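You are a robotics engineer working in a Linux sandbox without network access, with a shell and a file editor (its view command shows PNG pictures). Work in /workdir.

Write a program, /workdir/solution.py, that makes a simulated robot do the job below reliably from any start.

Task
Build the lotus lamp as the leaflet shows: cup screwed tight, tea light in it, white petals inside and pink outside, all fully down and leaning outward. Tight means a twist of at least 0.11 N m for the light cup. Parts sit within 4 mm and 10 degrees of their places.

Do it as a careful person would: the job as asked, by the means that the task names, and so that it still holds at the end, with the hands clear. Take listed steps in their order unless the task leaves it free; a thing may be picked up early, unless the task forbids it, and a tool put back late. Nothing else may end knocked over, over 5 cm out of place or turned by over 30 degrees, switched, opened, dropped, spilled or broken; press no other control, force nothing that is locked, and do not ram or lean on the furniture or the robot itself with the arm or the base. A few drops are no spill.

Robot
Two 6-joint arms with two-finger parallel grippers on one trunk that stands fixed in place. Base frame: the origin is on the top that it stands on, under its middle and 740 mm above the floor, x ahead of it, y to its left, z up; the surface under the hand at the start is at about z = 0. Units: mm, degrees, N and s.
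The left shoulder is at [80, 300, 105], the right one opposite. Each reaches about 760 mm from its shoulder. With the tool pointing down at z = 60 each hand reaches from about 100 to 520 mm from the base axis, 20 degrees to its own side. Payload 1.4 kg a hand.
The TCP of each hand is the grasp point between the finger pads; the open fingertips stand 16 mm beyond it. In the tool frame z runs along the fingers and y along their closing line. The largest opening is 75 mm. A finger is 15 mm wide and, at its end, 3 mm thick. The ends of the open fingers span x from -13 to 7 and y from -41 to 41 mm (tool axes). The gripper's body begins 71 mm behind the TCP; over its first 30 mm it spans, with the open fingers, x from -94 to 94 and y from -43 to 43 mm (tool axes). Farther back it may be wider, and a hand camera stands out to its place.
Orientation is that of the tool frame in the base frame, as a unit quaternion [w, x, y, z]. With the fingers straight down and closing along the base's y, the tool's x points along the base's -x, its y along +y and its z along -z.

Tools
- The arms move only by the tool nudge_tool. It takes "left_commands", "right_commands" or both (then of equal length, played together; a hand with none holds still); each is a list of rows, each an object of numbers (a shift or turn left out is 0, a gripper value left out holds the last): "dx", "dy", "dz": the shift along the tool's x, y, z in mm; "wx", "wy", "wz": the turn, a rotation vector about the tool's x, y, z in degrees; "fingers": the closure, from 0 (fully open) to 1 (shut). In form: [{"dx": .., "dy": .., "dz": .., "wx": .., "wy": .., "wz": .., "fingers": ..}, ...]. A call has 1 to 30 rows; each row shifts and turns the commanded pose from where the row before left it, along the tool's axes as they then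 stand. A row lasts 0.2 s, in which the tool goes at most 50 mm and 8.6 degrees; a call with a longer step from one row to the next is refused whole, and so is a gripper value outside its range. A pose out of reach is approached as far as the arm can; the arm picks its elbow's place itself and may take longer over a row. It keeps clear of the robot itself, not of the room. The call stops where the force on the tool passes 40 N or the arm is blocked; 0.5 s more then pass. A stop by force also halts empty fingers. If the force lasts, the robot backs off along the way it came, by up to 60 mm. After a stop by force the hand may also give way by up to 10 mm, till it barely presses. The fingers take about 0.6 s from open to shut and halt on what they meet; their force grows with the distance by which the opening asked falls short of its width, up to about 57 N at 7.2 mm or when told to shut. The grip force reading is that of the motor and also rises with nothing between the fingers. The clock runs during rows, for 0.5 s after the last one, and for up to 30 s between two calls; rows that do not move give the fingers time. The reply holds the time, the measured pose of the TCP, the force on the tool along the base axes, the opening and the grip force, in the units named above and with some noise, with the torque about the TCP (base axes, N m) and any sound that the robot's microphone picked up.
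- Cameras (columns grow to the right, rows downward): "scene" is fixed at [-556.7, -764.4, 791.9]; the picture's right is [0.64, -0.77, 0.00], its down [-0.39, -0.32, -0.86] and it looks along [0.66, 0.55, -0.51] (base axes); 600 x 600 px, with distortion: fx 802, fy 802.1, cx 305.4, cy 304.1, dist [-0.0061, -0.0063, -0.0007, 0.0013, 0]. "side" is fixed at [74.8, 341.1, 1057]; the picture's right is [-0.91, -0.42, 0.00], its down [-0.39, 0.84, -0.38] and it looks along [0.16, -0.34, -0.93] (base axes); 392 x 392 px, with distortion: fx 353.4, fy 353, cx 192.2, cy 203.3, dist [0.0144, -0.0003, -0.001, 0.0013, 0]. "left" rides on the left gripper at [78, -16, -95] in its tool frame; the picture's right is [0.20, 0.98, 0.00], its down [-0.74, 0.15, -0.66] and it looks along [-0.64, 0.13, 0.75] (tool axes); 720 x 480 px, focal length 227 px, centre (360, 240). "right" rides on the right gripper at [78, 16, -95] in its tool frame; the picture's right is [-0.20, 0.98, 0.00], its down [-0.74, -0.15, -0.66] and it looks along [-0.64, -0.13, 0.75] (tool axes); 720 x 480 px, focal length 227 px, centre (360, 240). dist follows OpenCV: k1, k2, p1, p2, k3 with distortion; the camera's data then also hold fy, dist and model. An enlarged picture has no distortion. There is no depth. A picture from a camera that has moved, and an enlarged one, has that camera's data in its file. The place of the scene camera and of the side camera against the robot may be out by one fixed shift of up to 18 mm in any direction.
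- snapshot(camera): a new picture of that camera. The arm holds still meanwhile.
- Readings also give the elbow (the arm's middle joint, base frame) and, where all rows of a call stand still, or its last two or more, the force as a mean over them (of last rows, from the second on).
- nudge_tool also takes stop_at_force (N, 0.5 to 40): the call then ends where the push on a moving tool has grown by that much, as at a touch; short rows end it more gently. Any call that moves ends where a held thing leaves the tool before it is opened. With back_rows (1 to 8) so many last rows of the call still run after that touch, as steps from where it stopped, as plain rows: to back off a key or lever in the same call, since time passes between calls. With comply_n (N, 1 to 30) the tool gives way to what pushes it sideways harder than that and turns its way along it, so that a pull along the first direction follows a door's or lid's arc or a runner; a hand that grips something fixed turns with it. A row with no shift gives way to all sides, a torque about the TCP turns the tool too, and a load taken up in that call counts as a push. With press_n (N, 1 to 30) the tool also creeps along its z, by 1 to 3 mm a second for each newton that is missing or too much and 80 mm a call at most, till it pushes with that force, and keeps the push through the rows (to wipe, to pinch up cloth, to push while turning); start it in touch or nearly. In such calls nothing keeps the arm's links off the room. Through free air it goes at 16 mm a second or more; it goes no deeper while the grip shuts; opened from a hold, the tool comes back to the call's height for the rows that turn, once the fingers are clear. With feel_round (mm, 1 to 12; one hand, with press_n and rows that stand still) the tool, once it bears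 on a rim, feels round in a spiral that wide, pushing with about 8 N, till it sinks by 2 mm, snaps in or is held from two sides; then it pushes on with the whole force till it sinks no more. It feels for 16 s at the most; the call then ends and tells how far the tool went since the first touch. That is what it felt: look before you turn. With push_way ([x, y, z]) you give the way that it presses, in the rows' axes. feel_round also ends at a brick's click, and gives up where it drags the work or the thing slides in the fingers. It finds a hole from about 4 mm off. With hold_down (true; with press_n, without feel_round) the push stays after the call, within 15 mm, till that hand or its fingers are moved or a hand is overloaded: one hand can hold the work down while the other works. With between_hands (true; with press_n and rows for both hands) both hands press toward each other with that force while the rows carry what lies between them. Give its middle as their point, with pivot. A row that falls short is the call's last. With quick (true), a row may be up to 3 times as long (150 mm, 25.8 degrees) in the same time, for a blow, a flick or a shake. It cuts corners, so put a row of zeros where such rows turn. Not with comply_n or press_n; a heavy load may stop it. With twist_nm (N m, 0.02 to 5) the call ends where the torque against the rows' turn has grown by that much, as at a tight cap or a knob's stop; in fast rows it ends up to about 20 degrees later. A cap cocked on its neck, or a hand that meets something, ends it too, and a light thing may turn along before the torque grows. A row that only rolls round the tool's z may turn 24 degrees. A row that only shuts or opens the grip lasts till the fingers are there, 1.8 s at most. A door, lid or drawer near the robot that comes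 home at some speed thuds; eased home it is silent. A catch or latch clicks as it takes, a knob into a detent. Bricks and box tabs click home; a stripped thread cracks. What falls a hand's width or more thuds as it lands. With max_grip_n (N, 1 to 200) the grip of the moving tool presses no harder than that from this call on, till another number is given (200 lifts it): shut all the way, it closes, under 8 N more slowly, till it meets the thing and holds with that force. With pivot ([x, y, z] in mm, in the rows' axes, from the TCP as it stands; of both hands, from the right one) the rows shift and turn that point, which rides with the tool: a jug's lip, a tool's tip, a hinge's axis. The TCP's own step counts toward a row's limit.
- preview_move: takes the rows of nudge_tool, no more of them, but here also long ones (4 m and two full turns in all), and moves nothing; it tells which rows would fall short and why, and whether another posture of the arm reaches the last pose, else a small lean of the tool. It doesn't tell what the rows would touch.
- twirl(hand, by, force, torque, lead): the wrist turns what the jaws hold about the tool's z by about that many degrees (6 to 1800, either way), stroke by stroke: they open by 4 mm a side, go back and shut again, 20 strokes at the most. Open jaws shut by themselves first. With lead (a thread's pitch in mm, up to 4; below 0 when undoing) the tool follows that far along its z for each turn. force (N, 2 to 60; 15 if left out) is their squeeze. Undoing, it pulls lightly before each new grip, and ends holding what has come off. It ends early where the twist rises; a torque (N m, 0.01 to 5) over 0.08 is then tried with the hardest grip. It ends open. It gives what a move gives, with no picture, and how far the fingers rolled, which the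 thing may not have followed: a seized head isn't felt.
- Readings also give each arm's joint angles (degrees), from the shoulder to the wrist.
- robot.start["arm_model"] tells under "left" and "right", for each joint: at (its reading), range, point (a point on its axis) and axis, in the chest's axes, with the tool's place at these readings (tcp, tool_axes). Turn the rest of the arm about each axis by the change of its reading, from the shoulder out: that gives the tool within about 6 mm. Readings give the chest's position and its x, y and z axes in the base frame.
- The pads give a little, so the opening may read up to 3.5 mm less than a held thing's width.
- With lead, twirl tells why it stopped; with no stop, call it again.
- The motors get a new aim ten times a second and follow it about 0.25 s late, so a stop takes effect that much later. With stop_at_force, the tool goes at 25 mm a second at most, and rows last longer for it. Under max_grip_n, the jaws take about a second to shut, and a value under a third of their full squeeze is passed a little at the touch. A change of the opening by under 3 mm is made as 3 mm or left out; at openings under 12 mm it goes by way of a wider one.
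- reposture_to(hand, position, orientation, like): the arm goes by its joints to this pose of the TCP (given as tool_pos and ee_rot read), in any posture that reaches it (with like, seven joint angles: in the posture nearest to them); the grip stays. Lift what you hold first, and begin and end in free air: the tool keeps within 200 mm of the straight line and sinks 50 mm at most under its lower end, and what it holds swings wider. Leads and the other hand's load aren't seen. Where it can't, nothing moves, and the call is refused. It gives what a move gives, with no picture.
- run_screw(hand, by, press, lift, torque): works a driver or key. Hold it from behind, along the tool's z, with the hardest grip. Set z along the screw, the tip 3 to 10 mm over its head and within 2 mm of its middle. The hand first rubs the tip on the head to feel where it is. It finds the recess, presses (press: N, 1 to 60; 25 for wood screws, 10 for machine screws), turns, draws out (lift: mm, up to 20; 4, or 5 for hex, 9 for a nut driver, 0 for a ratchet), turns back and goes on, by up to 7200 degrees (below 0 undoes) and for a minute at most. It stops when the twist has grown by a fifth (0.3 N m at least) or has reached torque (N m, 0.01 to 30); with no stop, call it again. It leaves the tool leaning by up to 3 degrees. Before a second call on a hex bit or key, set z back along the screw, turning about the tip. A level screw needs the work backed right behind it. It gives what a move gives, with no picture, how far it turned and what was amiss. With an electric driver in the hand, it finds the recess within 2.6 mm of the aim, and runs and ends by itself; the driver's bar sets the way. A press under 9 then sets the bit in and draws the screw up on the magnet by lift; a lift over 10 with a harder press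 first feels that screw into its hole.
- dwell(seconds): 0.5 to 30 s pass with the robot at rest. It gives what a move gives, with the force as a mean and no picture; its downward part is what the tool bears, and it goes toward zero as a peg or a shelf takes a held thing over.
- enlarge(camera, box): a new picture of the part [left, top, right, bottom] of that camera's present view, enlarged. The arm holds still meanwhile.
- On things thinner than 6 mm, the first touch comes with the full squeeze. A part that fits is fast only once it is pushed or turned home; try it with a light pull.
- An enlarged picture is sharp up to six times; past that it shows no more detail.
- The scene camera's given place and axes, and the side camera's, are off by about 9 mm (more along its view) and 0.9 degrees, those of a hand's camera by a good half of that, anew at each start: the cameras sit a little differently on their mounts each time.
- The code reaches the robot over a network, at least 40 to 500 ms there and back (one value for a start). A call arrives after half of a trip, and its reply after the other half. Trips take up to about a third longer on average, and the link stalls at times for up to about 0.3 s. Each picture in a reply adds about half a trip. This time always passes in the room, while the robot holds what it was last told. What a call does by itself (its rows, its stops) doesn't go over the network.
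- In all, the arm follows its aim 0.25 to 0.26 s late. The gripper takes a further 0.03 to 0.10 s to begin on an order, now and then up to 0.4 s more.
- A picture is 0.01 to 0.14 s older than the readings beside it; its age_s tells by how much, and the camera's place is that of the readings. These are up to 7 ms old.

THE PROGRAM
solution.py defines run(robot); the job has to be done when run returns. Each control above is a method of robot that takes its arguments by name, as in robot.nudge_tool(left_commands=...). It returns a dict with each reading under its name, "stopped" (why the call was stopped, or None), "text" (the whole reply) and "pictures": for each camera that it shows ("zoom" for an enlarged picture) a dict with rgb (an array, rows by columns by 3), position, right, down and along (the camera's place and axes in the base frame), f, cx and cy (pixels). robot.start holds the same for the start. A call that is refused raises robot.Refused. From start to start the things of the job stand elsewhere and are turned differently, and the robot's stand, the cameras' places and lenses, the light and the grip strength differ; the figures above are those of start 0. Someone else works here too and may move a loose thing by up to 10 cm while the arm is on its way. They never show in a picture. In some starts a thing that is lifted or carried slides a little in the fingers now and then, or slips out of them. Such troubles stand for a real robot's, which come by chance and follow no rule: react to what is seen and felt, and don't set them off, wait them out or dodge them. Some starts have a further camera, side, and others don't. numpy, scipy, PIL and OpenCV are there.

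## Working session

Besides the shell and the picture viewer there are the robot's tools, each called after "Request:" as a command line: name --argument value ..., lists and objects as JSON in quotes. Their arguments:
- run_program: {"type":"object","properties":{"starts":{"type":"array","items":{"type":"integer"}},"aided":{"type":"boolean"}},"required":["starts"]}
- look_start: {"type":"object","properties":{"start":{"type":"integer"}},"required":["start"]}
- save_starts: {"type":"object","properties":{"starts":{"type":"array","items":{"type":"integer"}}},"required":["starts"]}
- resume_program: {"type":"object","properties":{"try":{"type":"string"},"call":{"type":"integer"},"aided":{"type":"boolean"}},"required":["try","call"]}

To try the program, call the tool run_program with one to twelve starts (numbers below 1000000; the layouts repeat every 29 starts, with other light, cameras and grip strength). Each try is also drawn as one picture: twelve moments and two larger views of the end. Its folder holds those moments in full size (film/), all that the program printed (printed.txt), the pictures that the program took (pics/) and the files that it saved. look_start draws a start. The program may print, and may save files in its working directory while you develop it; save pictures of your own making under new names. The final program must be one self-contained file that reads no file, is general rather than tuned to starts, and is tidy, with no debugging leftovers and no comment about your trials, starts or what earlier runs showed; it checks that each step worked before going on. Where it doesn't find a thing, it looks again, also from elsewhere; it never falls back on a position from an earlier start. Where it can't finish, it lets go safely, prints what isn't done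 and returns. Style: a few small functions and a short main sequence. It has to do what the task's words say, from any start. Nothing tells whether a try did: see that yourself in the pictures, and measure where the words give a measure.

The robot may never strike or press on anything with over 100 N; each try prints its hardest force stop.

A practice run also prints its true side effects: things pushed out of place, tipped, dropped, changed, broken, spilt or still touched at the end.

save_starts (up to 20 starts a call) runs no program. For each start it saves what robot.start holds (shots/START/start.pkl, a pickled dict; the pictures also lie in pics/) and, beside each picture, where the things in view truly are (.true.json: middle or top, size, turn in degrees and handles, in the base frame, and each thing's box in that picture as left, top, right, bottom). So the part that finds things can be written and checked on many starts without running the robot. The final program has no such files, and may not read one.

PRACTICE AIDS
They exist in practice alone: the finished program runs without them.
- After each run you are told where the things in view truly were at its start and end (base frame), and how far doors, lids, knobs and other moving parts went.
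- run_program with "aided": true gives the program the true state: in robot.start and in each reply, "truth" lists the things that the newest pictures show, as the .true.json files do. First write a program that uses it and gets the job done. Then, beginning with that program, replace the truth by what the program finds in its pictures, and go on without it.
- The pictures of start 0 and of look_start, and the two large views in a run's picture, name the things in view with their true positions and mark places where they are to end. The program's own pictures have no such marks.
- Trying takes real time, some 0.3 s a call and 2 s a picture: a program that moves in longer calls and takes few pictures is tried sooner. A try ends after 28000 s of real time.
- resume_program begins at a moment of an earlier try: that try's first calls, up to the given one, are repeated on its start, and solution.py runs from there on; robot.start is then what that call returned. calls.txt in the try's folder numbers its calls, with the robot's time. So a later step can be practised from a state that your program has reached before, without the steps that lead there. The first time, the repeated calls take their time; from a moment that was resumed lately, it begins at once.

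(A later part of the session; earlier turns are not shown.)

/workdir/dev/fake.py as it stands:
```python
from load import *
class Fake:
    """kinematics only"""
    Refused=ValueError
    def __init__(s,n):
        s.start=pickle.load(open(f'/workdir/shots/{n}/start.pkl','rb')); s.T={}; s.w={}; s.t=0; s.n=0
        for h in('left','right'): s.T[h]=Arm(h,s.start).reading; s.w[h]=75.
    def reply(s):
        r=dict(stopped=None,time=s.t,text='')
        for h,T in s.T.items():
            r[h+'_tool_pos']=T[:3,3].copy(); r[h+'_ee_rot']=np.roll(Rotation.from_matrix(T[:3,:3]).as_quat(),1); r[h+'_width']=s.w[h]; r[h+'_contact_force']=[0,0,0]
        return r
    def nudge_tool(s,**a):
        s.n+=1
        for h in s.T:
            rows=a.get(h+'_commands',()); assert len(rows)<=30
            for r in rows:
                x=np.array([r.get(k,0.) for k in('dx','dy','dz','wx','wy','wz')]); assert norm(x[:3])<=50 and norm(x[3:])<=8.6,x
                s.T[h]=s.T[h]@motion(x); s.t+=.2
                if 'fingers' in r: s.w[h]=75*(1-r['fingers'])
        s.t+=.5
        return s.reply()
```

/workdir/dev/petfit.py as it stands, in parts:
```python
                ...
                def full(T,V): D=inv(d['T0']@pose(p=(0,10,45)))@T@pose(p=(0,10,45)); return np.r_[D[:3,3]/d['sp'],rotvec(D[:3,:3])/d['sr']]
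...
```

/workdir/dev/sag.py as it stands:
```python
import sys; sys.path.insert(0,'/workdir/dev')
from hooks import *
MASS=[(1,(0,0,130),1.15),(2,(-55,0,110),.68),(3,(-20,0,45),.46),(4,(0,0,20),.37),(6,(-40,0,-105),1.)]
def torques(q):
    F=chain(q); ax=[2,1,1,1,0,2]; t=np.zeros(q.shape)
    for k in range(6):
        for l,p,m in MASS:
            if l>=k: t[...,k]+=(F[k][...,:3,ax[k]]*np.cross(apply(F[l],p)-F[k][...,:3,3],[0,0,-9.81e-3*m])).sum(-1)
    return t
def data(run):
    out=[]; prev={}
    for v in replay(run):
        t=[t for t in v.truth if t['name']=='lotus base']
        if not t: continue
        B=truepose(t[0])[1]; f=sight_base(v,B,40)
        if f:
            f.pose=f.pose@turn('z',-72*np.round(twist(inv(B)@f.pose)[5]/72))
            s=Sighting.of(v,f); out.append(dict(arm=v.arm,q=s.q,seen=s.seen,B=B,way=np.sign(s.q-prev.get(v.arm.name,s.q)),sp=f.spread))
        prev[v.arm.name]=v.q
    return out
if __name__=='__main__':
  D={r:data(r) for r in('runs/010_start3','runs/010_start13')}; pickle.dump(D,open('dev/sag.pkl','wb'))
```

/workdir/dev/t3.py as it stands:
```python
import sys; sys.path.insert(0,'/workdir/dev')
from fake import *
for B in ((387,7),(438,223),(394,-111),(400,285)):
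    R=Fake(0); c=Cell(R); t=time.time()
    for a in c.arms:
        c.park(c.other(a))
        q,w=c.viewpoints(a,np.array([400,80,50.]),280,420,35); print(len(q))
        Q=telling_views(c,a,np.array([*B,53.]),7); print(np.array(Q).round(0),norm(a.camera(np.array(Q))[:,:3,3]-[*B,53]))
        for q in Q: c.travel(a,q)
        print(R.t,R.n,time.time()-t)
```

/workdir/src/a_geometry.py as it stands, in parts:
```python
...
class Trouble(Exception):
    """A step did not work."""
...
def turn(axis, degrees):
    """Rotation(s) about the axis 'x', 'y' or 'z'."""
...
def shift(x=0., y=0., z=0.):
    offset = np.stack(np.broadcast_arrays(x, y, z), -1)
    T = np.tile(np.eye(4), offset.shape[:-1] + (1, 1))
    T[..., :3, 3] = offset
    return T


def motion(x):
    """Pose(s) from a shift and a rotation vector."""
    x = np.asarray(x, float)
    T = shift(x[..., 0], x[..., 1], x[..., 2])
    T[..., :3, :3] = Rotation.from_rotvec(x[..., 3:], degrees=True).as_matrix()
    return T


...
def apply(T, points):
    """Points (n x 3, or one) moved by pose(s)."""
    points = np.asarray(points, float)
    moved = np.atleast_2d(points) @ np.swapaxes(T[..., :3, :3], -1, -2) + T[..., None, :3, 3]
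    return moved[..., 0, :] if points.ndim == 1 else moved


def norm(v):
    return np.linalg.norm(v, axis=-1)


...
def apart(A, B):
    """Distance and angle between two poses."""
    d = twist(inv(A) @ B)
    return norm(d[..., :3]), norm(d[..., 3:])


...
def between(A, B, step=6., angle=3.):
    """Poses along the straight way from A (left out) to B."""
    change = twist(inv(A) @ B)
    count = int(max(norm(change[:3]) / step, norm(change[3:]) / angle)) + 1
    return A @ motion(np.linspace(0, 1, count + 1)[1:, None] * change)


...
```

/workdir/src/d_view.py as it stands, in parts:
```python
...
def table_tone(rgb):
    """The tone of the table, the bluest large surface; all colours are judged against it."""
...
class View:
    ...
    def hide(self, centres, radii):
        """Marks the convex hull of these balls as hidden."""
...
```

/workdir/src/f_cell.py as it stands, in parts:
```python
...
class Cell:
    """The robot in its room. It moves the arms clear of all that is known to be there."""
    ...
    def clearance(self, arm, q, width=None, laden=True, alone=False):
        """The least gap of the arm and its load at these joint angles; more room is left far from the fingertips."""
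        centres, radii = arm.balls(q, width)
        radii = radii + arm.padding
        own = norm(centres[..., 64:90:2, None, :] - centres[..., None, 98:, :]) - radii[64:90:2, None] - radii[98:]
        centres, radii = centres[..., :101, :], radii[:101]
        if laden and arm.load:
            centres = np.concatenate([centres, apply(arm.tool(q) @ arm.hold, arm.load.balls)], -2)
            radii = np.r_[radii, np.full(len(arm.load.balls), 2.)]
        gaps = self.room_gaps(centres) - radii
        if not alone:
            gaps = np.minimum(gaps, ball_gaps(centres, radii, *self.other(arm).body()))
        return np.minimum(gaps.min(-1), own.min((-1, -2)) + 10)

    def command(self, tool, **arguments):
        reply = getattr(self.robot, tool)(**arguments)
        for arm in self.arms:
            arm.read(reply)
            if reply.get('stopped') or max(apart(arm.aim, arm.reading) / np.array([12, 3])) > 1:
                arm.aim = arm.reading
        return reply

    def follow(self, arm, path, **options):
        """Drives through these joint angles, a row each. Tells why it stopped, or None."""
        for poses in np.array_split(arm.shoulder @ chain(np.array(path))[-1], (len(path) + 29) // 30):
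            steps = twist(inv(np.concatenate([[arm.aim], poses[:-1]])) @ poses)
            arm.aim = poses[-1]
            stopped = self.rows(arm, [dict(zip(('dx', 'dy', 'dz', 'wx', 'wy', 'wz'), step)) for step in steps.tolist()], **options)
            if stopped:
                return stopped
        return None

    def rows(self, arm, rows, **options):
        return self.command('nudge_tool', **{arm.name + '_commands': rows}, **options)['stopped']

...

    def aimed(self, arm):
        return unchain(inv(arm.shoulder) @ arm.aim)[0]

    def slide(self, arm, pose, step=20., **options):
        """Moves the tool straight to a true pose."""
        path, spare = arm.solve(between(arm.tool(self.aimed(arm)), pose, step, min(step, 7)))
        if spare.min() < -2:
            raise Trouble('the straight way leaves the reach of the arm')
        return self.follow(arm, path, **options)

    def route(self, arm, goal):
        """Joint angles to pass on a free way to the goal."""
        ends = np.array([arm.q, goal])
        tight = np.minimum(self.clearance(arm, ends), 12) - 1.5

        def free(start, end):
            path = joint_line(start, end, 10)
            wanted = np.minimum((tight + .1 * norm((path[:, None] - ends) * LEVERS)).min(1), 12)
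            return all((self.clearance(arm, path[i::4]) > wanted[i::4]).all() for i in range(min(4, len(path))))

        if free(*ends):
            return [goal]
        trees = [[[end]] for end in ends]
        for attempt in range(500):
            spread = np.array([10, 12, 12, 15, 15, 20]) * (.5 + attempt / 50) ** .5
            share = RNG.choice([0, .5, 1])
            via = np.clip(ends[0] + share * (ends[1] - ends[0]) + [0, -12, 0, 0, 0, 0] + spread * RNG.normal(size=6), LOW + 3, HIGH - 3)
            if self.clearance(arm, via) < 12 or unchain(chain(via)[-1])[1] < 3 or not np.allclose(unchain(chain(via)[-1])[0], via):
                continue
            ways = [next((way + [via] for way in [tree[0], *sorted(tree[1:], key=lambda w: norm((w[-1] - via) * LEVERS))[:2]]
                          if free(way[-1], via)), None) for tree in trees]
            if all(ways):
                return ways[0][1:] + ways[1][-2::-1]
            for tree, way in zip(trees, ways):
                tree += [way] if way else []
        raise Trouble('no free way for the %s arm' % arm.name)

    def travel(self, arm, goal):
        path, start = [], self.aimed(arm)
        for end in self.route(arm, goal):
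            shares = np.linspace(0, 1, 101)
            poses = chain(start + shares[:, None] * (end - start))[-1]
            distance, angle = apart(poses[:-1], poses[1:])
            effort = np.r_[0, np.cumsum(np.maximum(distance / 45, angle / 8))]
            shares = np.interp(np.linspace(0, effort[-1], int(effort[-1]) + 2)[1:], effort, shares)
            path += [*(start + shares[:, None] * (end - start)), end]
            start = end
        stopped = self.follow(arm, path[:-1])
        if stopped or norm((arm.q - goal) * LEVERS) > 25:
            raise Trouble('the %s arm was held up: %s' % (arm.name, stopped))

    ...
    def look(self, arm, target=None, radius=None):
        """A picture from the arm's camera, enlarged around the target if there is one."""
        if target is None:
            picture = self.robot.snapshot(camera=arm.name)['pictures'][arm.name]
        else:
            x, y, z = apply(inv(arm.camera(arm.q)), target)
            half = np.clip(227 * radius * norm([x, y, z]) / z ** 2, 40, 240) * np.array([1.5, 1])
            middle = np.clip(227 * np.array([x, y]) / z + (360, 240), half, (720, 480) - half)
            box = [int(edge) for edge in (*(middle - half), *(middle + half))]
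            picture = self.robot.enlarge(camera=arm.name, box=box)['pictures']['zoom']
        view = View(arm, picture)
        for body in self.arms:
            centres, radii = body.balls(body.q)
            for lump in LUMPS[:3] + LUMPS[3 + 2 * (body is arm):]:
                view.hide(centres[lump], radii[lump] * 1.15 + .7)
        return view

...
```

```bash
cd /workdir; cat > src/c_arm.py <<'E'


# ---------------------------------------------------------------- the arms

UPPER, FORE, CRANK, WRIST, HAND, OFFSET = 264., 245., 60., 73.9, 166.4, 43.7
LOW = np.array([-148, -88, 2, -88, -88, -118.])
HIGH = np.array([148, 118, 175, 88, 88, 118.])
LEVERS = np.radians([400, 450, 350, 220, 200, 110])
LINKS = (('z', (0, 0, 0)), ('y', (20, 0, 0)), ('y', (0, 0, UPPER)), ('y', (-CRANK, 0, FORE)),
         ('x', (0, 0, WRIST)), ('z', (0, 0, 0)))
FINGER_ROWS = ((13.5, -2, 4.5, 2.3, 3), (7, -8, 4, 2.8, 4), (0, -14, 4, 3.5, 4), (-8, -20, 3, 4.5, 4),
               (-18, -27, 2, 6.5, 4), (-30, -34, 0, 9, 4), (-44, -48, -4, 13, 4))
LINK_BALLS = {3: [(0, 0, 0, 44), (0, 0, 40, 36), (-66, 0, 74, 42)],
              2: [(-55, 0, z, 40) for z in (20, 70, 120, 170, 210)],
              1: [(0, 0, 264, 55)] + [(0, 0, z, 42) for z in (180, 120, 60)],
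              0: [(0, 0, -60, 50), (15, 0, 0, 55)]}
LUMPS = {'finger': slice(0, 64, 2), 'thumb': slice(1, 64, 2), 'palm': slice(64, 84), 'camera': slice(84, 90),
         'wrist': slice(90, 93), 'forearm': slice(93, 98), 'upper arm': slice(98, 102), 'shoulder': slice(102, 104)}


def chain(q):
    """The six link frames and the tool frame, from the shoulder's frame."""
    frames, T = [], np.eye(4)
    for k, (axis, offset) in enumerate(LINKS):
        T = T @ shift(*offset) @ turn(axis, q[..., k])
        frames.append(T)
    return frames + [T @ shift(OFFSET, 0, HAND)]


def unchain(T):
    """Joint angles for tool pose(s), and by how much they are within reach."""
    x, z = T[..., :3, 0], T[..., :3, 2]
    w = T[..., :3, 3] - HAND * z - OFFSET * x
    swing = np.arctan2(w[..., 1], w[..., 0])
    c, s = np.cos(swing), np.sin(swing)
    (x_out, x_left), (z_out, z_left) = [(c * v[..., 0] + s * v[..., 1], c * v[..., 1] - s * v[..., 0]) for v in (x, z)]
    yaw = np.arcsin(np.clip(-z_left, -1, 1))
    pitch = np.arctan2(z_out, z[..., 2]) % (2 * np.pi)
    out, up = norm(w[..., :2]) - 20 - WRIST * np.sin(pitch), w[..., 2] - WRIST * np.cos(pitch)
    fore, span = np.hypot(FORE, CRANK), np.hypot(out, up)
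    bend = np.arccos(np.clip((span ** 2 - UPPER ** 2 - fore ** 2) / (2 * UPPER * fore), -1, 1))
    lift = np.arctan2(out, up) - np.arctan2(fore * np.sin(bend), UPPER + fore * np.cos(bend))
    elbow = bend + np.arctan2(CRANK, FORE)
    roll = np.arctan2(x_left * np.cos(yaw) + (x_out * np.sin(pitch) + x[..., 2] * np.cos(pitch)) * np.sin(yaw),
                      x_out * np.cos(pitch) - x[..., 2] * np.sin(pitch))
    q = np.degrees(np.stack([swing, lift, elbow, pitch - lift - elbow, yaw, roll], -1))
    return q, np.minimum(UPPER + fore - span, norm(w[..., :2]) - 50) / 2


def sag(q):
    """How far each joint gives way under the arm's weight, by its softness and its play."""
    lift, fore, pitch = np.moveaxis(np.radians(np.cumsum(q[..., 1:4], -1)), -1, 0)
    yaw = np.radians(q[..., 4])
    wrist = (1.2 + .67 * np.cos(yaw)) * np.sin(pitch) - .09 * np.cos(pitch)
    elbow = wrist + 5.13 * np.sin(fore) - 1.44 * np.cos(fore)
    torques = np.stack([0 * yaw, elbow + 7.97 * np.sin(lift), elbow, wrist, .67 * np.cos(pitch) * np.sin(yaw), 0 * yaw], -1)
    return torques * [0, .045, .07, .22, .3, 0] + np.tanh(torques / .1) * [0, .15, 0, .13, .15, 0]


@functools.cache
def shut_gripper(side):
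    balls = [(x, s * r, z, r) for z, x0, x1, r, n in FINGER_ROWS for x in np.linspace(x0, x1, n) for s in (-1, 1)]
    balls += [(x, s * 19, -62, 14) for x in np.linspace(-84, -4, 5) for s in (-1, 1)]
    balls += [(x, y, -75, 14) for x in (-80, -56, -32, -8) for y in (-33, -11, 11, 33)]
    balls += [(-44, 0, z, 32) for z in (-105, -135, -165)] + [(-76, 0, -98, 20), (85, -17 * side, -104, 22)]
    balls += [(x, -side * (x + 20) / 6, -115, 8) for x in (-5, 10, 25, 40, 55)]
    return np.array(balls, float)


def gripper_balls(side, width):
    """Centres (in the tool frame) and radii of balls that fill the gripper at these opening(s)."""
    balls = shut_gripper(side)
    jaws = np.sign(balls[:, :3]) * [0, .5, 0] * (np.arange(len(balls)) < 64)[:, None]
    return balls[:, :3] + np.multiply.outer(width, jaws), balls[:, 3]


class Arm:
    """An arm with its camera. Joint angles q are as read; `errors` tells how the real arm differs:
    six joint offsets, the camera's place on the hand, and the shoulder's place on the table."""
    DOUBT = np.array([.5, .5, .6, 3, 2, 2.5, 3, 3, 8, .3, .3, .3, 12, 6, 3, .5, .5, .1])

    def __init__(self, name, start):
        self.name, self.side = name, 1 if name == 'left' else -1
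        self.shoulder = shift(60, 300 * self.side, 105)
        self.lens = (shift(78, -16.2 * self.side, -95) @ turn('z', -90 - 11.7 * self.side)
                     @ turn('x', 41.05) @ turn('z', 180))
        self.rest = np.array([45. * self.side, -25, 105, 60, 0, 0])
        self.errors = np.zeros(len(self.DOUBT))
        self.table_tone = table_tone(start['pictures'][name]['rgb'])
        self.load = self.hold = None    # the part in the hand, and its pose in the tool frame
        self.read(start)
        self.aim, self.trim = self.reading, np.zeros(6)
        self.padding = np.minimum(.03 * norm(self.balls(self.rest, 0)[0] - self.tool(self.rest)[:3, 3]), 8)

    def read(self, reply):
        self.reading = shift(*reply[self.name + '_tool_pos'])
        self.reading[:3, :3] = Rotation.from_quat(np.roll(reply[self.name + '_ee_rot'], -1)).as_matrix()
        self.q = unchain(inv(self.shoulder) @ self.reading)[0]
        self.width, self.force = reply[self.name + '_width'], np.array(reply[self.name + '_contact_force'])

    def goal(self):
        """The joint angles that the arm was last sent to."""
        return unchain(inv(self.shoulder) @ self.aim)[0] - self.trim

    def frames(self, q, errors=None):
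        errors = self.errors if errors is None else errors
        mount = self.shoulder @ motion(errors[12:])
        return [mount @ frame for frame in chain(q + errors[:6] + sag(q + errors[:6]))]

    def tool(self, q=None):
        return self.frames(self.q if q is None else q)[-1]

    def eye(self, errors=None):
        """The camera's pose in the tool frame."""
        return self.lens @ motion((self.errors if errors is None else errors)[6:12])

    def camera(self, q, errors=None):
        return self.frames(q, errors)[-1] @ self.eye(errors)

    def solve(self, T):
        """Joint angles for true tool pose(s), and their distance from the arm's limits."""
        q, spare = unchain(inv(self.shoulder @ motion(self.errors[12:])) @ T)
        q = q - sag(q - sag(q)) - self.errors[:6]
        return q, np.minimum(spare, np.minimum(q - LOW, HIGH - q).min(-1))

    def balls(self, q, width=None):
        """Centres and radii of balls that fill the arm, in the order of LUMPS."""
        frames = self.frames(q)
        centres, radii = gripper_balls(self.side, self.width if width is None else width)
        links = [(frames[link], np.array(balls, float)) for link, balls in LINK_BALLS.items()]
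        return (np.concatenate([apply(frames[-1], centres)] + [apply(T, balls[:, :3]) for T, balls in links], -2),
                np.concatenate([radii] + [balls[:, 3] for _, balls in links]))

    def body(self):
        """Balls that fill the arm as it stands, with its load."""
        centres, radii = self.balls(self.q)
        if not self.load:
            return centres, radii
        load = apply(self.tool() @ self.hold, self.load.balls)
        return np.vstack([centres, load]), np.r_[radii, np.full(len(load), 2.)]
E
python3 - <<'E'
s=open('src/f_cell.py').read()
s=s.replace("""        return np.minimum(gaps.min(-1), own.min((-1, -2)) + 10)
""","""        wrist = apply(turn('z', -q[..., 0]) @ chain(q)[4], np.zeros(3))[..., 0]
        return np.minimum.reduce([gaps.min(-1), own.min((-1, -2)) + 10, wrist - 40])
""")
s=s.replace("""            if reply.get('stopped') or max(apart(arm.aim, arm.reading) / np.array([12, 3])) > 1:
                arm.aim = arm.reading
""","""            if reply['stopped'] and arm is mover or max(apart(arm.aim, arm.reading) / np.array([20, 5])) > 1:
                arm.aim, arm.trim = arm.reading, np.zeros(6)
""").replace("def command(self, tool, **arguments):","def command(self, mover, tool, **arguments):").replace("self.command('nudge_tool'","self.command(arm, 'nudge_tool'")
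s=s.replace("chain(np.array(path))[-1], (len","chain(np.array(path) + arm.trim)[-1], (len")
a=s.index("    def aimed(self"); b=s.index("    def route(")
s=s[:a]+'''    def slide(self, arm, pose, step=20., **options):
        """Moves the tool straight to a true pose."""
        path, spare = arm.solve(between(arm.tool(arm.goal()), pose, step, min(step, 7)))
        if spare.min() < -2:
            raise Trouble('the straight way leaves the reach of the arm')
        return self.follow(arm, path, **options)

    def settle(self, arm, point, tolerance=.4):
        """Makes up for the joints' friction, till this point of the tool is where it was sent."""
        goal = arm.goal()
        for _ in range(4):
            if norm(apply(arm.tool(), point) - apply(arm.tool(goal), point)) < tolerance:
                break
            arm.trim = np.clip(arm.trim + goal - arm.q, -1.2, 1.2)
            self.follow(arm, [goal])

'''+s[b:]
s=s.replace("""        path, start = [], self.aimed(arm)
""","""        arm.trim = np.zeros(6)
        path, start = [], arm.goal()
""")
s=s.replace("""            if self.clearance(arm, via) < 12 or unchain(chain(via)[-1])[1] < 3 or not np.allclose(unchain(chain(via)[-1])[0], via):""","""            if self.clearance(arm, via) < 12 or via[2] < 22 or not 10 < via[1:4].sum() < 270:""")
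s=s.replace("""            for lump in LUMPS[:3] + LUMPS[3 + 2 * (body is arm):]:
                view.hide(centres[lump], radii[lump] * 1.15 + .7)""","""            for name, lump in LUMPS.items():
                if body is not arm or name != 'camera':
                    view.hide(centres[lump], radii[lump] * 1.15 + .7)""")
open('src/f_cell.py','w').write(s)
s=open('dev/hooks.py').read()
open('dev/hooks.py','w').write(s)
E
cat > src/h_grips.py <<'E'


# ---------------------------------------------------------------- ways to hold a part

TIP = 16.


@dataclass(eq=False)
class Grip:
    name: str
    pose: np.ndarray    # of the tool in the part's frame
    width: float
    opening: float      # to come and go with
    cost: float


def grips_at(name, frame, width, spare, depths, angles, cost=0.):
    """Grips that close along the frame's y, on its origin, from these directions and so deep."""
    return [Grip(name, frame @ turn('y', angle) @ turn('z', flip) @ shift(2 - depth / 3, 0, depth - TIP) @ shift(x=-1.5),
                 width, min(width + spare, 75), cost + 4 / depth)
            for angle in angles for flip in (0, 180) for depth in depths]


@functools.cache
def grips_of(part):
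    if part is CUP or part is LIGHT:
        width, height = (45.6, 22.) if part is CUP else (38., 19.)
        return [grip for around in range(0, 180, 15) for lean in (0, -12, 12, -24, 24)
                for grip in grips_at('wall', turn('z', around) @ shift(z=height), width, 14, [6.], [180 + lean], abs(lean) / 6)]
    around, across = np.arange(0, 360, 10.), turn('z', 90)
    grips = grips_at('tab edges', shift(z=12) @ across, 18., 12, (2., 4., 7.), around)
    grips += grips_at('tab faces', shift(z=11), 6., 14, [7.], around)
    grips += grips_at('blade edges', shift(*part.waist) @ across, part.width, 12, (3.5, 9.), around, 1.5)
    for half in (-1, 1):
        face = part.knee @ turn('z', -half * part.FOLD) @ shift(half * .27 * part.width, 0, .56 * part.length)
        grips += grips_at('blade faces', face, part.THICK, 14, [8.], around)
    skin = cKDTree(part.skin)

    def roomy(grip):
        centres, radii = gripper_balls(1, [grip.width + 1, grip.opening, grip.opening])
        return (skin.query(apply(grip.pose @ shift(z=[0, -10, -25]), centres))[0] - radii).min() > -.3

    return [grip for grip in grips if roomy(grip)]


def reach(cell, arm, grips, stations, enough=1.):
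    """For each grip: the least clearance over stations of (part's pose, mm drawn back, opening beyond the
    grip's width or None for all it needs), and the least distance from the arm's limits."""
    poses, widths, openings = [np.array([getattr(grip, key) for grip in grips]) for key in ('pose', 'width', 'opening')]
    solved = [arm.solve(pose @ poses @ shift(z=-back)) for pose, back, _ in stations]
    spare = np.min([spare for _, spare in solved], 0)
    gaps = np.where(spare > 2.5, 99., -99.)
    for (q, _), (_, _, wider) in zip(solved, stations):
        left = gaps > enough
        if left.any():
            width = openings if wider is None else widths + wider
            gaps[left] = np.minimum(gaps[left], cell.clearance(arm, q[left], width[left], laden=False, alone=True))
    return gaps, spare


def options(cell, arm, grips, stations, enough):
    """The grips that work at these stations, each with a cost."""
    gaps, spare = reach(cell, arm, grips, stations, enough)
    costs = np.exp(-np.minimum(gaps.clip(-3), 9) / 2) * 3 + 8 / spare.clip(1)
    return {grip: grip.cost + cost for grip, gap, cost in zip(grips, gaps, costs) if gap > enough}


def picks(cell, arm, part, pose, enough=.3):
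    stations = [(pose, back, None) for back in (0, 15, 45)] + [(shift(z=up) @ pose, 0, 0) for up in (15, 35)]
    return options(cell, arm, grips_of(part), stations, enough)


def placings(cell, arm, part, pose, grips, above, enough=1.):
    stations = [(pose, back, 8) for back in (0, 12, 30)] + [(shift(z=up) @ pose, 0, 0) for up in (above / 2, above)]
    return options(cell, arm, grips, stations, enough)


@functools.cache
def room_between(side, giver, taker):
    """The gap between two grippers on one part, while one comes and the other goes."""
    (first, first_radii), (second, second_radii) = gripper_balls(side, giver.opening), gripper_balls(-side, taker.opening)
    return min((cdist(apply(giver.pose @ shift(z=-gone), first), apply(taker.pose @ shift(z=-coming), second))
                - first_radii[:, None] - second_radii).min() for gone, coming in ((0, 0), (25, 0), (0, 25)))


MEETINGS = shift(*RNG.uniform((200, -110, 150), (400, 110, 330), (5000, 3)).T) @ motion(
    np.c_[np.zeros((5000, 3)), Rotation.random(5000, RNG).as_rotvec(degrees=True)])


def meeting(cell, giver, given, taker, taken):
    """A pose of the part in free air at which both arms can hold it, or None."""
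    poses, spares = MEETINGS, np.full(len(MEETINGS), 30.)
    for arm, grip, back in ((giver, given, 0), (taker, taken, 0), (giver, given, 45), (taker, taken, 45)):
        spares = np.minimum(spares, arm.solve(poses @ grip.pose @ shift(z=-back))[1])
        poses, spares = poses[spares > 8], spares[spares > 8]
    for pose in poses[np.argsort(-spares)[:12]]:
        q = [arm.solve(pose @ grip.pose @ shift(z=[0, -45]))[0] for arm, grip in ((giver, given), (taker, taken))]
        (first, first_radii), (second, second_radii) = giver.balls(q[0][0], 40), taker.balls(q[1][0], 40)
        gaps = cdist(first, second) - first_radii[:, None] - second_radii
        if min(gaps[90:].min(), gaps[:, 90:].min()) > 25 and all(
                cell.clearance(arm, angles, 60, laden=False, alone=True).min() > 20 for arm, angles in zip((giver, taker), q)):
            return pose
    return None
E
cat > dev/t5.py <<'E'
import sys; sys.path.insert(0,'/workdir/dev')
from fake import *
from collections import Counter
for p in (WHITE,PINK,CUP):
    t=time.time(); print(p.name,Counter(g.name for g in grips_of(p)),time.time()-t,len(p.balls))
q=RNG.uniform(LOW/2,HIGH/2,(5,6))+[0,0,40,0,0,0]; a=Cell(Fake(0)).arms[0]; print(abs(a.solve(a.tool(q))[0]-q).max())
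import sag as S; print(S.torques(q)*[0, .045, .07, .22, .3, 0] + np.tanh(S.torques(q) / .1) * [0, .15, 0, .13, .15, 0]-sag(q))
E
python3 dev/t5.py;python3 dev/t3.py | grep -v '^ *\[' 
```

```text
white petal Counter({'tab edges': 164, 'blade edges': 144, 'blade faces': 64, 'tab faces': 46}) 0.12293195724487305 76
pink petal Counter({'tab edges': 156, 'blade edges': 144, 'blade faces': 64, 'tab faces': 44}) 0.12096405029296875 98
cup Counter({'wall': 120}) 0.004404306411743164 56
0.00010033685758831234
[[ 0.    0.    0.    0.    0.   -0.  ]
 [ 0.    0.    0.    0.    0.01  0.  ]
 [ 0.   -0.   -0.   -0.01  0.    0.  ]
 [ 0.    0.    0.    0.   -0.    0.  ]
 [ 0.   -0.    0.   -0.   -0.01  0.  ]]
113
23.999999999999957 8 0.10274744033813477
139
46.600000000000094 16 0.21430563926696777
146
23.19999999999996 8 0.10759544372558594
110
48.60000000000012 16 0.20305538177490234
134
24.999999999999954 8 0.1026756763458252
114
51.20000000000016 16 0.21230411529541016
130
18.399999999999977 8 0.0841972827911377
141
38.2 16 0.16759610176086426
```

```bash
cd /workdir; ls; wc -l src/*.py dev/*.py; cat src/a_geometry.py src/b_parts.py
```

```text
dev
pics
runs
shots
solution.py
src
start0
  105 src/a_geometry.py
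   92 src/b_parts.py
  140 src/c_arm.py
  149 src/d_view.py
   80 src/e_calibrate.py
  185 src/f_cell.py
   64 src/g_setup.py
  103 src/h_grips.py
   78 dev/basefit.py
   45 dev/cal0.py
   35 dev/calfit.py
   38 dev/col.py
   22 dev/fake.py
   50 dev/hooks.py
   59 dev/kin.py
   28 dev/lab.py
   28 dev/load.py
   12 dev/mk.py
   11 dev/mont.py
   77 dev/petfit.py
   30 dev/plan.py
    9 dev/rectify.py
   49 dev/rob.py
   22 dev/sag.py
   17 dev/sag2.py
   23 dev/sag3.py
   45 dev/study.py
   30 dev/study2.py
   11 dev/survey.py
   17 dev/t1.py
   21 dev/t2.py
   10 dev/t3.py
   34 dev/t4.py
    7 dev/t5.py
   30 dev/vis.py
 1756 total
"""Builds the lotus lamp: cup, tea light, five white petals, five pink petals.

The arms are first calibrated against the lamp's base with their own cameras. Parts are found by
colour and measured by fitting their outlines. A petal is picked where it lies, passed between the
hands till it is held upright by the edges of its blade, and pushed into its slot.
Units: mm, degrees, N. Poses are 4 x 4 matrices; the table is z = 0.
"""
import functools
import itertools
from dataclasses import dataclass

import cv2
import numpy as np
from scipy import ndimage
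from scipy.optimize import least_squares
from scipy.spatial import cKDTree
from scipy.spatial.distance import cdist
from scipy.spatial.transform import Rotation

cv2.setNumThreads(1)
RNG = np.random.default_rng(0)


class Trouble(Exception):
    """A step did not work."""


# ---------------------------------------------------------------- poses

def turn(axis, degrees):
    """Rotation(s) about the axis 'x', 'y' or 'z'."""
    a = np.radians(np.asarray(degrees, float))
    i, j = {'x': (1, 2), 'y': (2, 0), 'z': (0, 1)}[axis]
    T = np.tile(np.eye(4), a.shape + (1, 1))
    T[..., i, i] = T[..., j, j] = np.cos(a)
    T[..., j, i] = np.sin(a)
    T[..., i, j] = -np.sin(a)
    return T


def shift(x=0., y=0., z=0.):
    offset = np.stack(np.broadcast_arrays(x, y, z), -1)
    T = np.tile(np.eye(4), offset.shape[:-1] + (1, 1))
    T[..., :3, 3] = offset
    return T


def motion(x):
    """Pose(s) from a shift and a rotation vector."""
    x = np.asarray(x, float)
    T = shift(x[..., 0], x[..., 1], x[..., 2])
    T[..., :3, :3] = Rotation.from_rotvec(x[..., 3:], degrees=True).as_matrix()
    return T


def twist(T):
    """Shift and rotation vector of pose(s)."""
    return np.concatenate([T[..., :3, 3], Rotation.from_matrix(T[..., :3, :3]).as_rotvec(degrees=True)], -1)


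def apply(T, points):
    """Points (n x 3, or one) moved by pose(s)."""
    points = np.asarray(points, float)
    moved = np.atleast_2d(points) @ np.swapaxes(T[..., :3, :3], -1, -2) + T[..., None, :3, 3]
    return moved[..., 0, :] if points.ndim == 1 else moved


def norm(v):
    return np.linalg.norm(v, axis=-1)


def unit(v):
    return v / np.maximum(norm(v), 1e-9)[..., None]


def apart(A, B):
    """Distance and angle between two poses."""
    d = twist(inv(A) @ B)
    return norm(d[..., :3]), norm(d[..., 3:])


def circle(radius, z=0., count=36):
    a = np.linspace(0, 2 * np.pi, count, endpoint=False)
    return np.stack([radius * np.cos(a), radius * np.sin(a), np.full(count, float(z))], 1)


def grid(*axes):
    return np.stack(np.meshgrid(*axes, indexing='ij'), -1).reshape(-1, len(axes)).astype(float)


def facing(direction):
    """Rotation(s) that point z along the direction(s)."""
    x, y, z = np.moveaxis(unit(direction), -1, 0)
    return turn('z', np.degrees(np.arctan2(y, x))) @ turn('y', np.degrees(np.arccos(z)))


def between(A, B, step=6., angle=3.):
    """Poses along the straight way from A (left out) to B."""
    change = twist(inv(A) @ B)
    count = int(max(norm(change[:3]) / step, norm(change[3:]) / angle)) + 1
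    return A @ motion(np.linspace(0, 1, count + 1)[1:, None] * change)


inv = np.linalg.inv



# ---------------------------------------------------------------- the parts

YELLOW_TOP, GREEN_TOP, STUD_TOP, SLOT_DEPTH = 53., 40.9, 64., 19.


class Part:
    """A part made of convex solids, each given by its colour and its corners."""

    def __init__(self, name, solids, skin):
        self.name, self.solids, self.skin = name, solids, skin
        self.centre = skin.mean(0)
        self.balls = skin[cKDTree(skin).query(np.unique(np.round(skin / 9) * 9, axis=0))[1]]

    def edges(self, view, pose):
        """For each solid: its colour, points of its outline, and their outward normals in the picture."""
        outlines = []
        for colour, corners in self.solids:
            pixels = view.project(apply(pose, corners))
            hull = cv2.convexHull(pixels.astype(np.float32), returnPoints=False)[:, 0]
            normals = unit(pixels[np.roll(hull, -1)] - pixels[hull])[:, ::-1] * [1, -1]
            outlines.append((colour, corners[hull], normals, (normals * pixels[hull]).sum(1)))
        for k, (colour, corners, normals, _) in enumerate(outlines):
            sides = np.roll(corners, -1, 0) - corners
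            ends = np.cumsum(norm(sides))
            stations = np.arange(1, ends[-1], 2.)
            i = np.searchsorted(ends, stations)
            points = apply(pose, corners[i] + sides[i] * (1 - (ends[i] - stations) / norm(sides[i]))[:, None])
            pixels = view.project(points)
            outside = np.all([((pixels @ n.T - d).max(1) > 1.5) | (j == k) for j, (_, _, n, d) in enumerate(outlines)], 0)
            yield colour, points[outside], normals[i][outside]


def lathed(name, *solids):
    """A round part; each solid is a colour and a list of (radius, height)."""
    skin = [circle(r * share, z, 16) for _, rings in solids for r, z in rings for share in (1, .55)]
    return Part(name, [(colour, np.vstack([circle(r, z) for r, z in rings])) for colour, rings in solids], np.vstack(skin))


class Petal(Part):
    """A petal. Its frame is at the foot of the tab: z up the tab, y the way the blade leans."""
    KNEE, FOLD, THICK = 24., 16., 5.5
    STATIONS = np.array([0, .2, .38, .52, .68, .86, 1])

    def __init__(self, colour, length, widths, lean, ring, top, phase):
        self.colour, self.length, self.lean = colour, length, lean
        self.slots = turn('z', phase - 90 + 72 * np.arange(5)) @ shift(0, ring, top)
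        self.knee = shift(z=self.KNEE) @ turn('x', -lean)
        along, fold = length * self.STATIONS, self.knee @ turn('z', -self.FOLD)
        faces = (-self.THICK / 2, self.THICK / 2)
        half = apply(fold, [(x, y, z) for x, z in [*zip(widths, along), (0, length), (0, 0)] for y in faces])
        tab = np.vstack([grid((-8.3, 8.3), (-2.3, 2.3), [0]), grid((-9, 9), (-3, 3), (1, 25))])
        skin = apply(fold, [(share * np.interp(z, along, widths), y, z) for y in faces
                            for z in np.linspace(0, length, 20) for share in (.1, .4, .7, 1)])
        skin = np.vstack([skin, skin * [-1, 1, 1], grid(np.linspace(-9, 9, 5), (-3, 3), np.linspace(0, 24, 7))])
        super().__init__(colour + ' petal', [('white', tab), (colour, half), (colour, half * [-1, 1, 1])], skin)
        widest = half[half[:, 0].argmax()]
        self.width, self.waist = 2 * widest[0], widest * [0, 1, 1]


WHITE = Petal('white', 70., (9, 16.9, 22.4, 23.4, 20.2, 11.3, .3), 18., 37.5, YELLOW_TOP, 0)
PINK = Petal('pink', 75.8, (9, 20.1, 26.8, 28., 24.1, 13.4, .3), 42., 60., GREEN_TOP, 36)
CUP = lathed('cup', ('gold', [(22.8, 14), (22.8, 28)]), ('gold', [(12, 0), (12, 14)]))
LIGHT = lathed('tea light', ('white', [(19, 0), (19, 24)]), ('yellow', [(2.5, 24), (5, 32), (.5, 45)]))
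DRUM = lathed('yellow tier', ('yellow', [(48.85, GREEN_TOP), (48.85, YELLOW_TOP)]))


class Base:
    """The lamp's base. It is measured by the rims of its yellow top and of its ten slots."""
    centre = np.array([0, 0, YELLOW_TOP])
    slots = np.concatenate([WHITE.slots, PINK.slots])
    skin = np.vstack([circle(r, z, int(1.3 * r)) for r, z in (
        (12, 53), (24, 53), (34, 53), (42, 53), (49, 53), (49, 47), (56, 41), (62, 41), (68, 41), (73.6, 41),
        (73.6, 35), (76, 29), (84, 26), (86, 18), (86, 8))] + [circle(3, STUD_TOP, 4)])

    def __init__(self):
        long = grid(np.linspace(-7.5, 7.5, 8), (-3.4, 3.4), [0])
        short = grid((-9.55, 9.55), (-1.8, 0, 1.8), [0])
        rim, inward = np.vstack([long, short]), -np.sign(np.vstack([long * [0, 1, 0], short * [1, 0, 0]]))
        self.rims = np.vstack([circle(48.85, YELLOW_TOP, 90), *apply(self.slots, rim)])
        self.beyond = np.vstack([circle(49.85, YELLOW_TOP, 90), *apply(self.slots, rim + inward)])

    def edges(self, view, pose):
        points, beyond = apply(pose, self.rims), apply(pose, self.beyond)
        pixels = view.project(points)
        tangents = view.project(points + np.cross(beyond - points, pose[:3, 2])) - pixels
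        normals = unit(tangents)[:, ::-1] * [1, -1]
        yield 'light', points, normals * np.sign((normals * (view.project(beyond) - pixels)).sum(1))[:, None]


BASE = Base()
```

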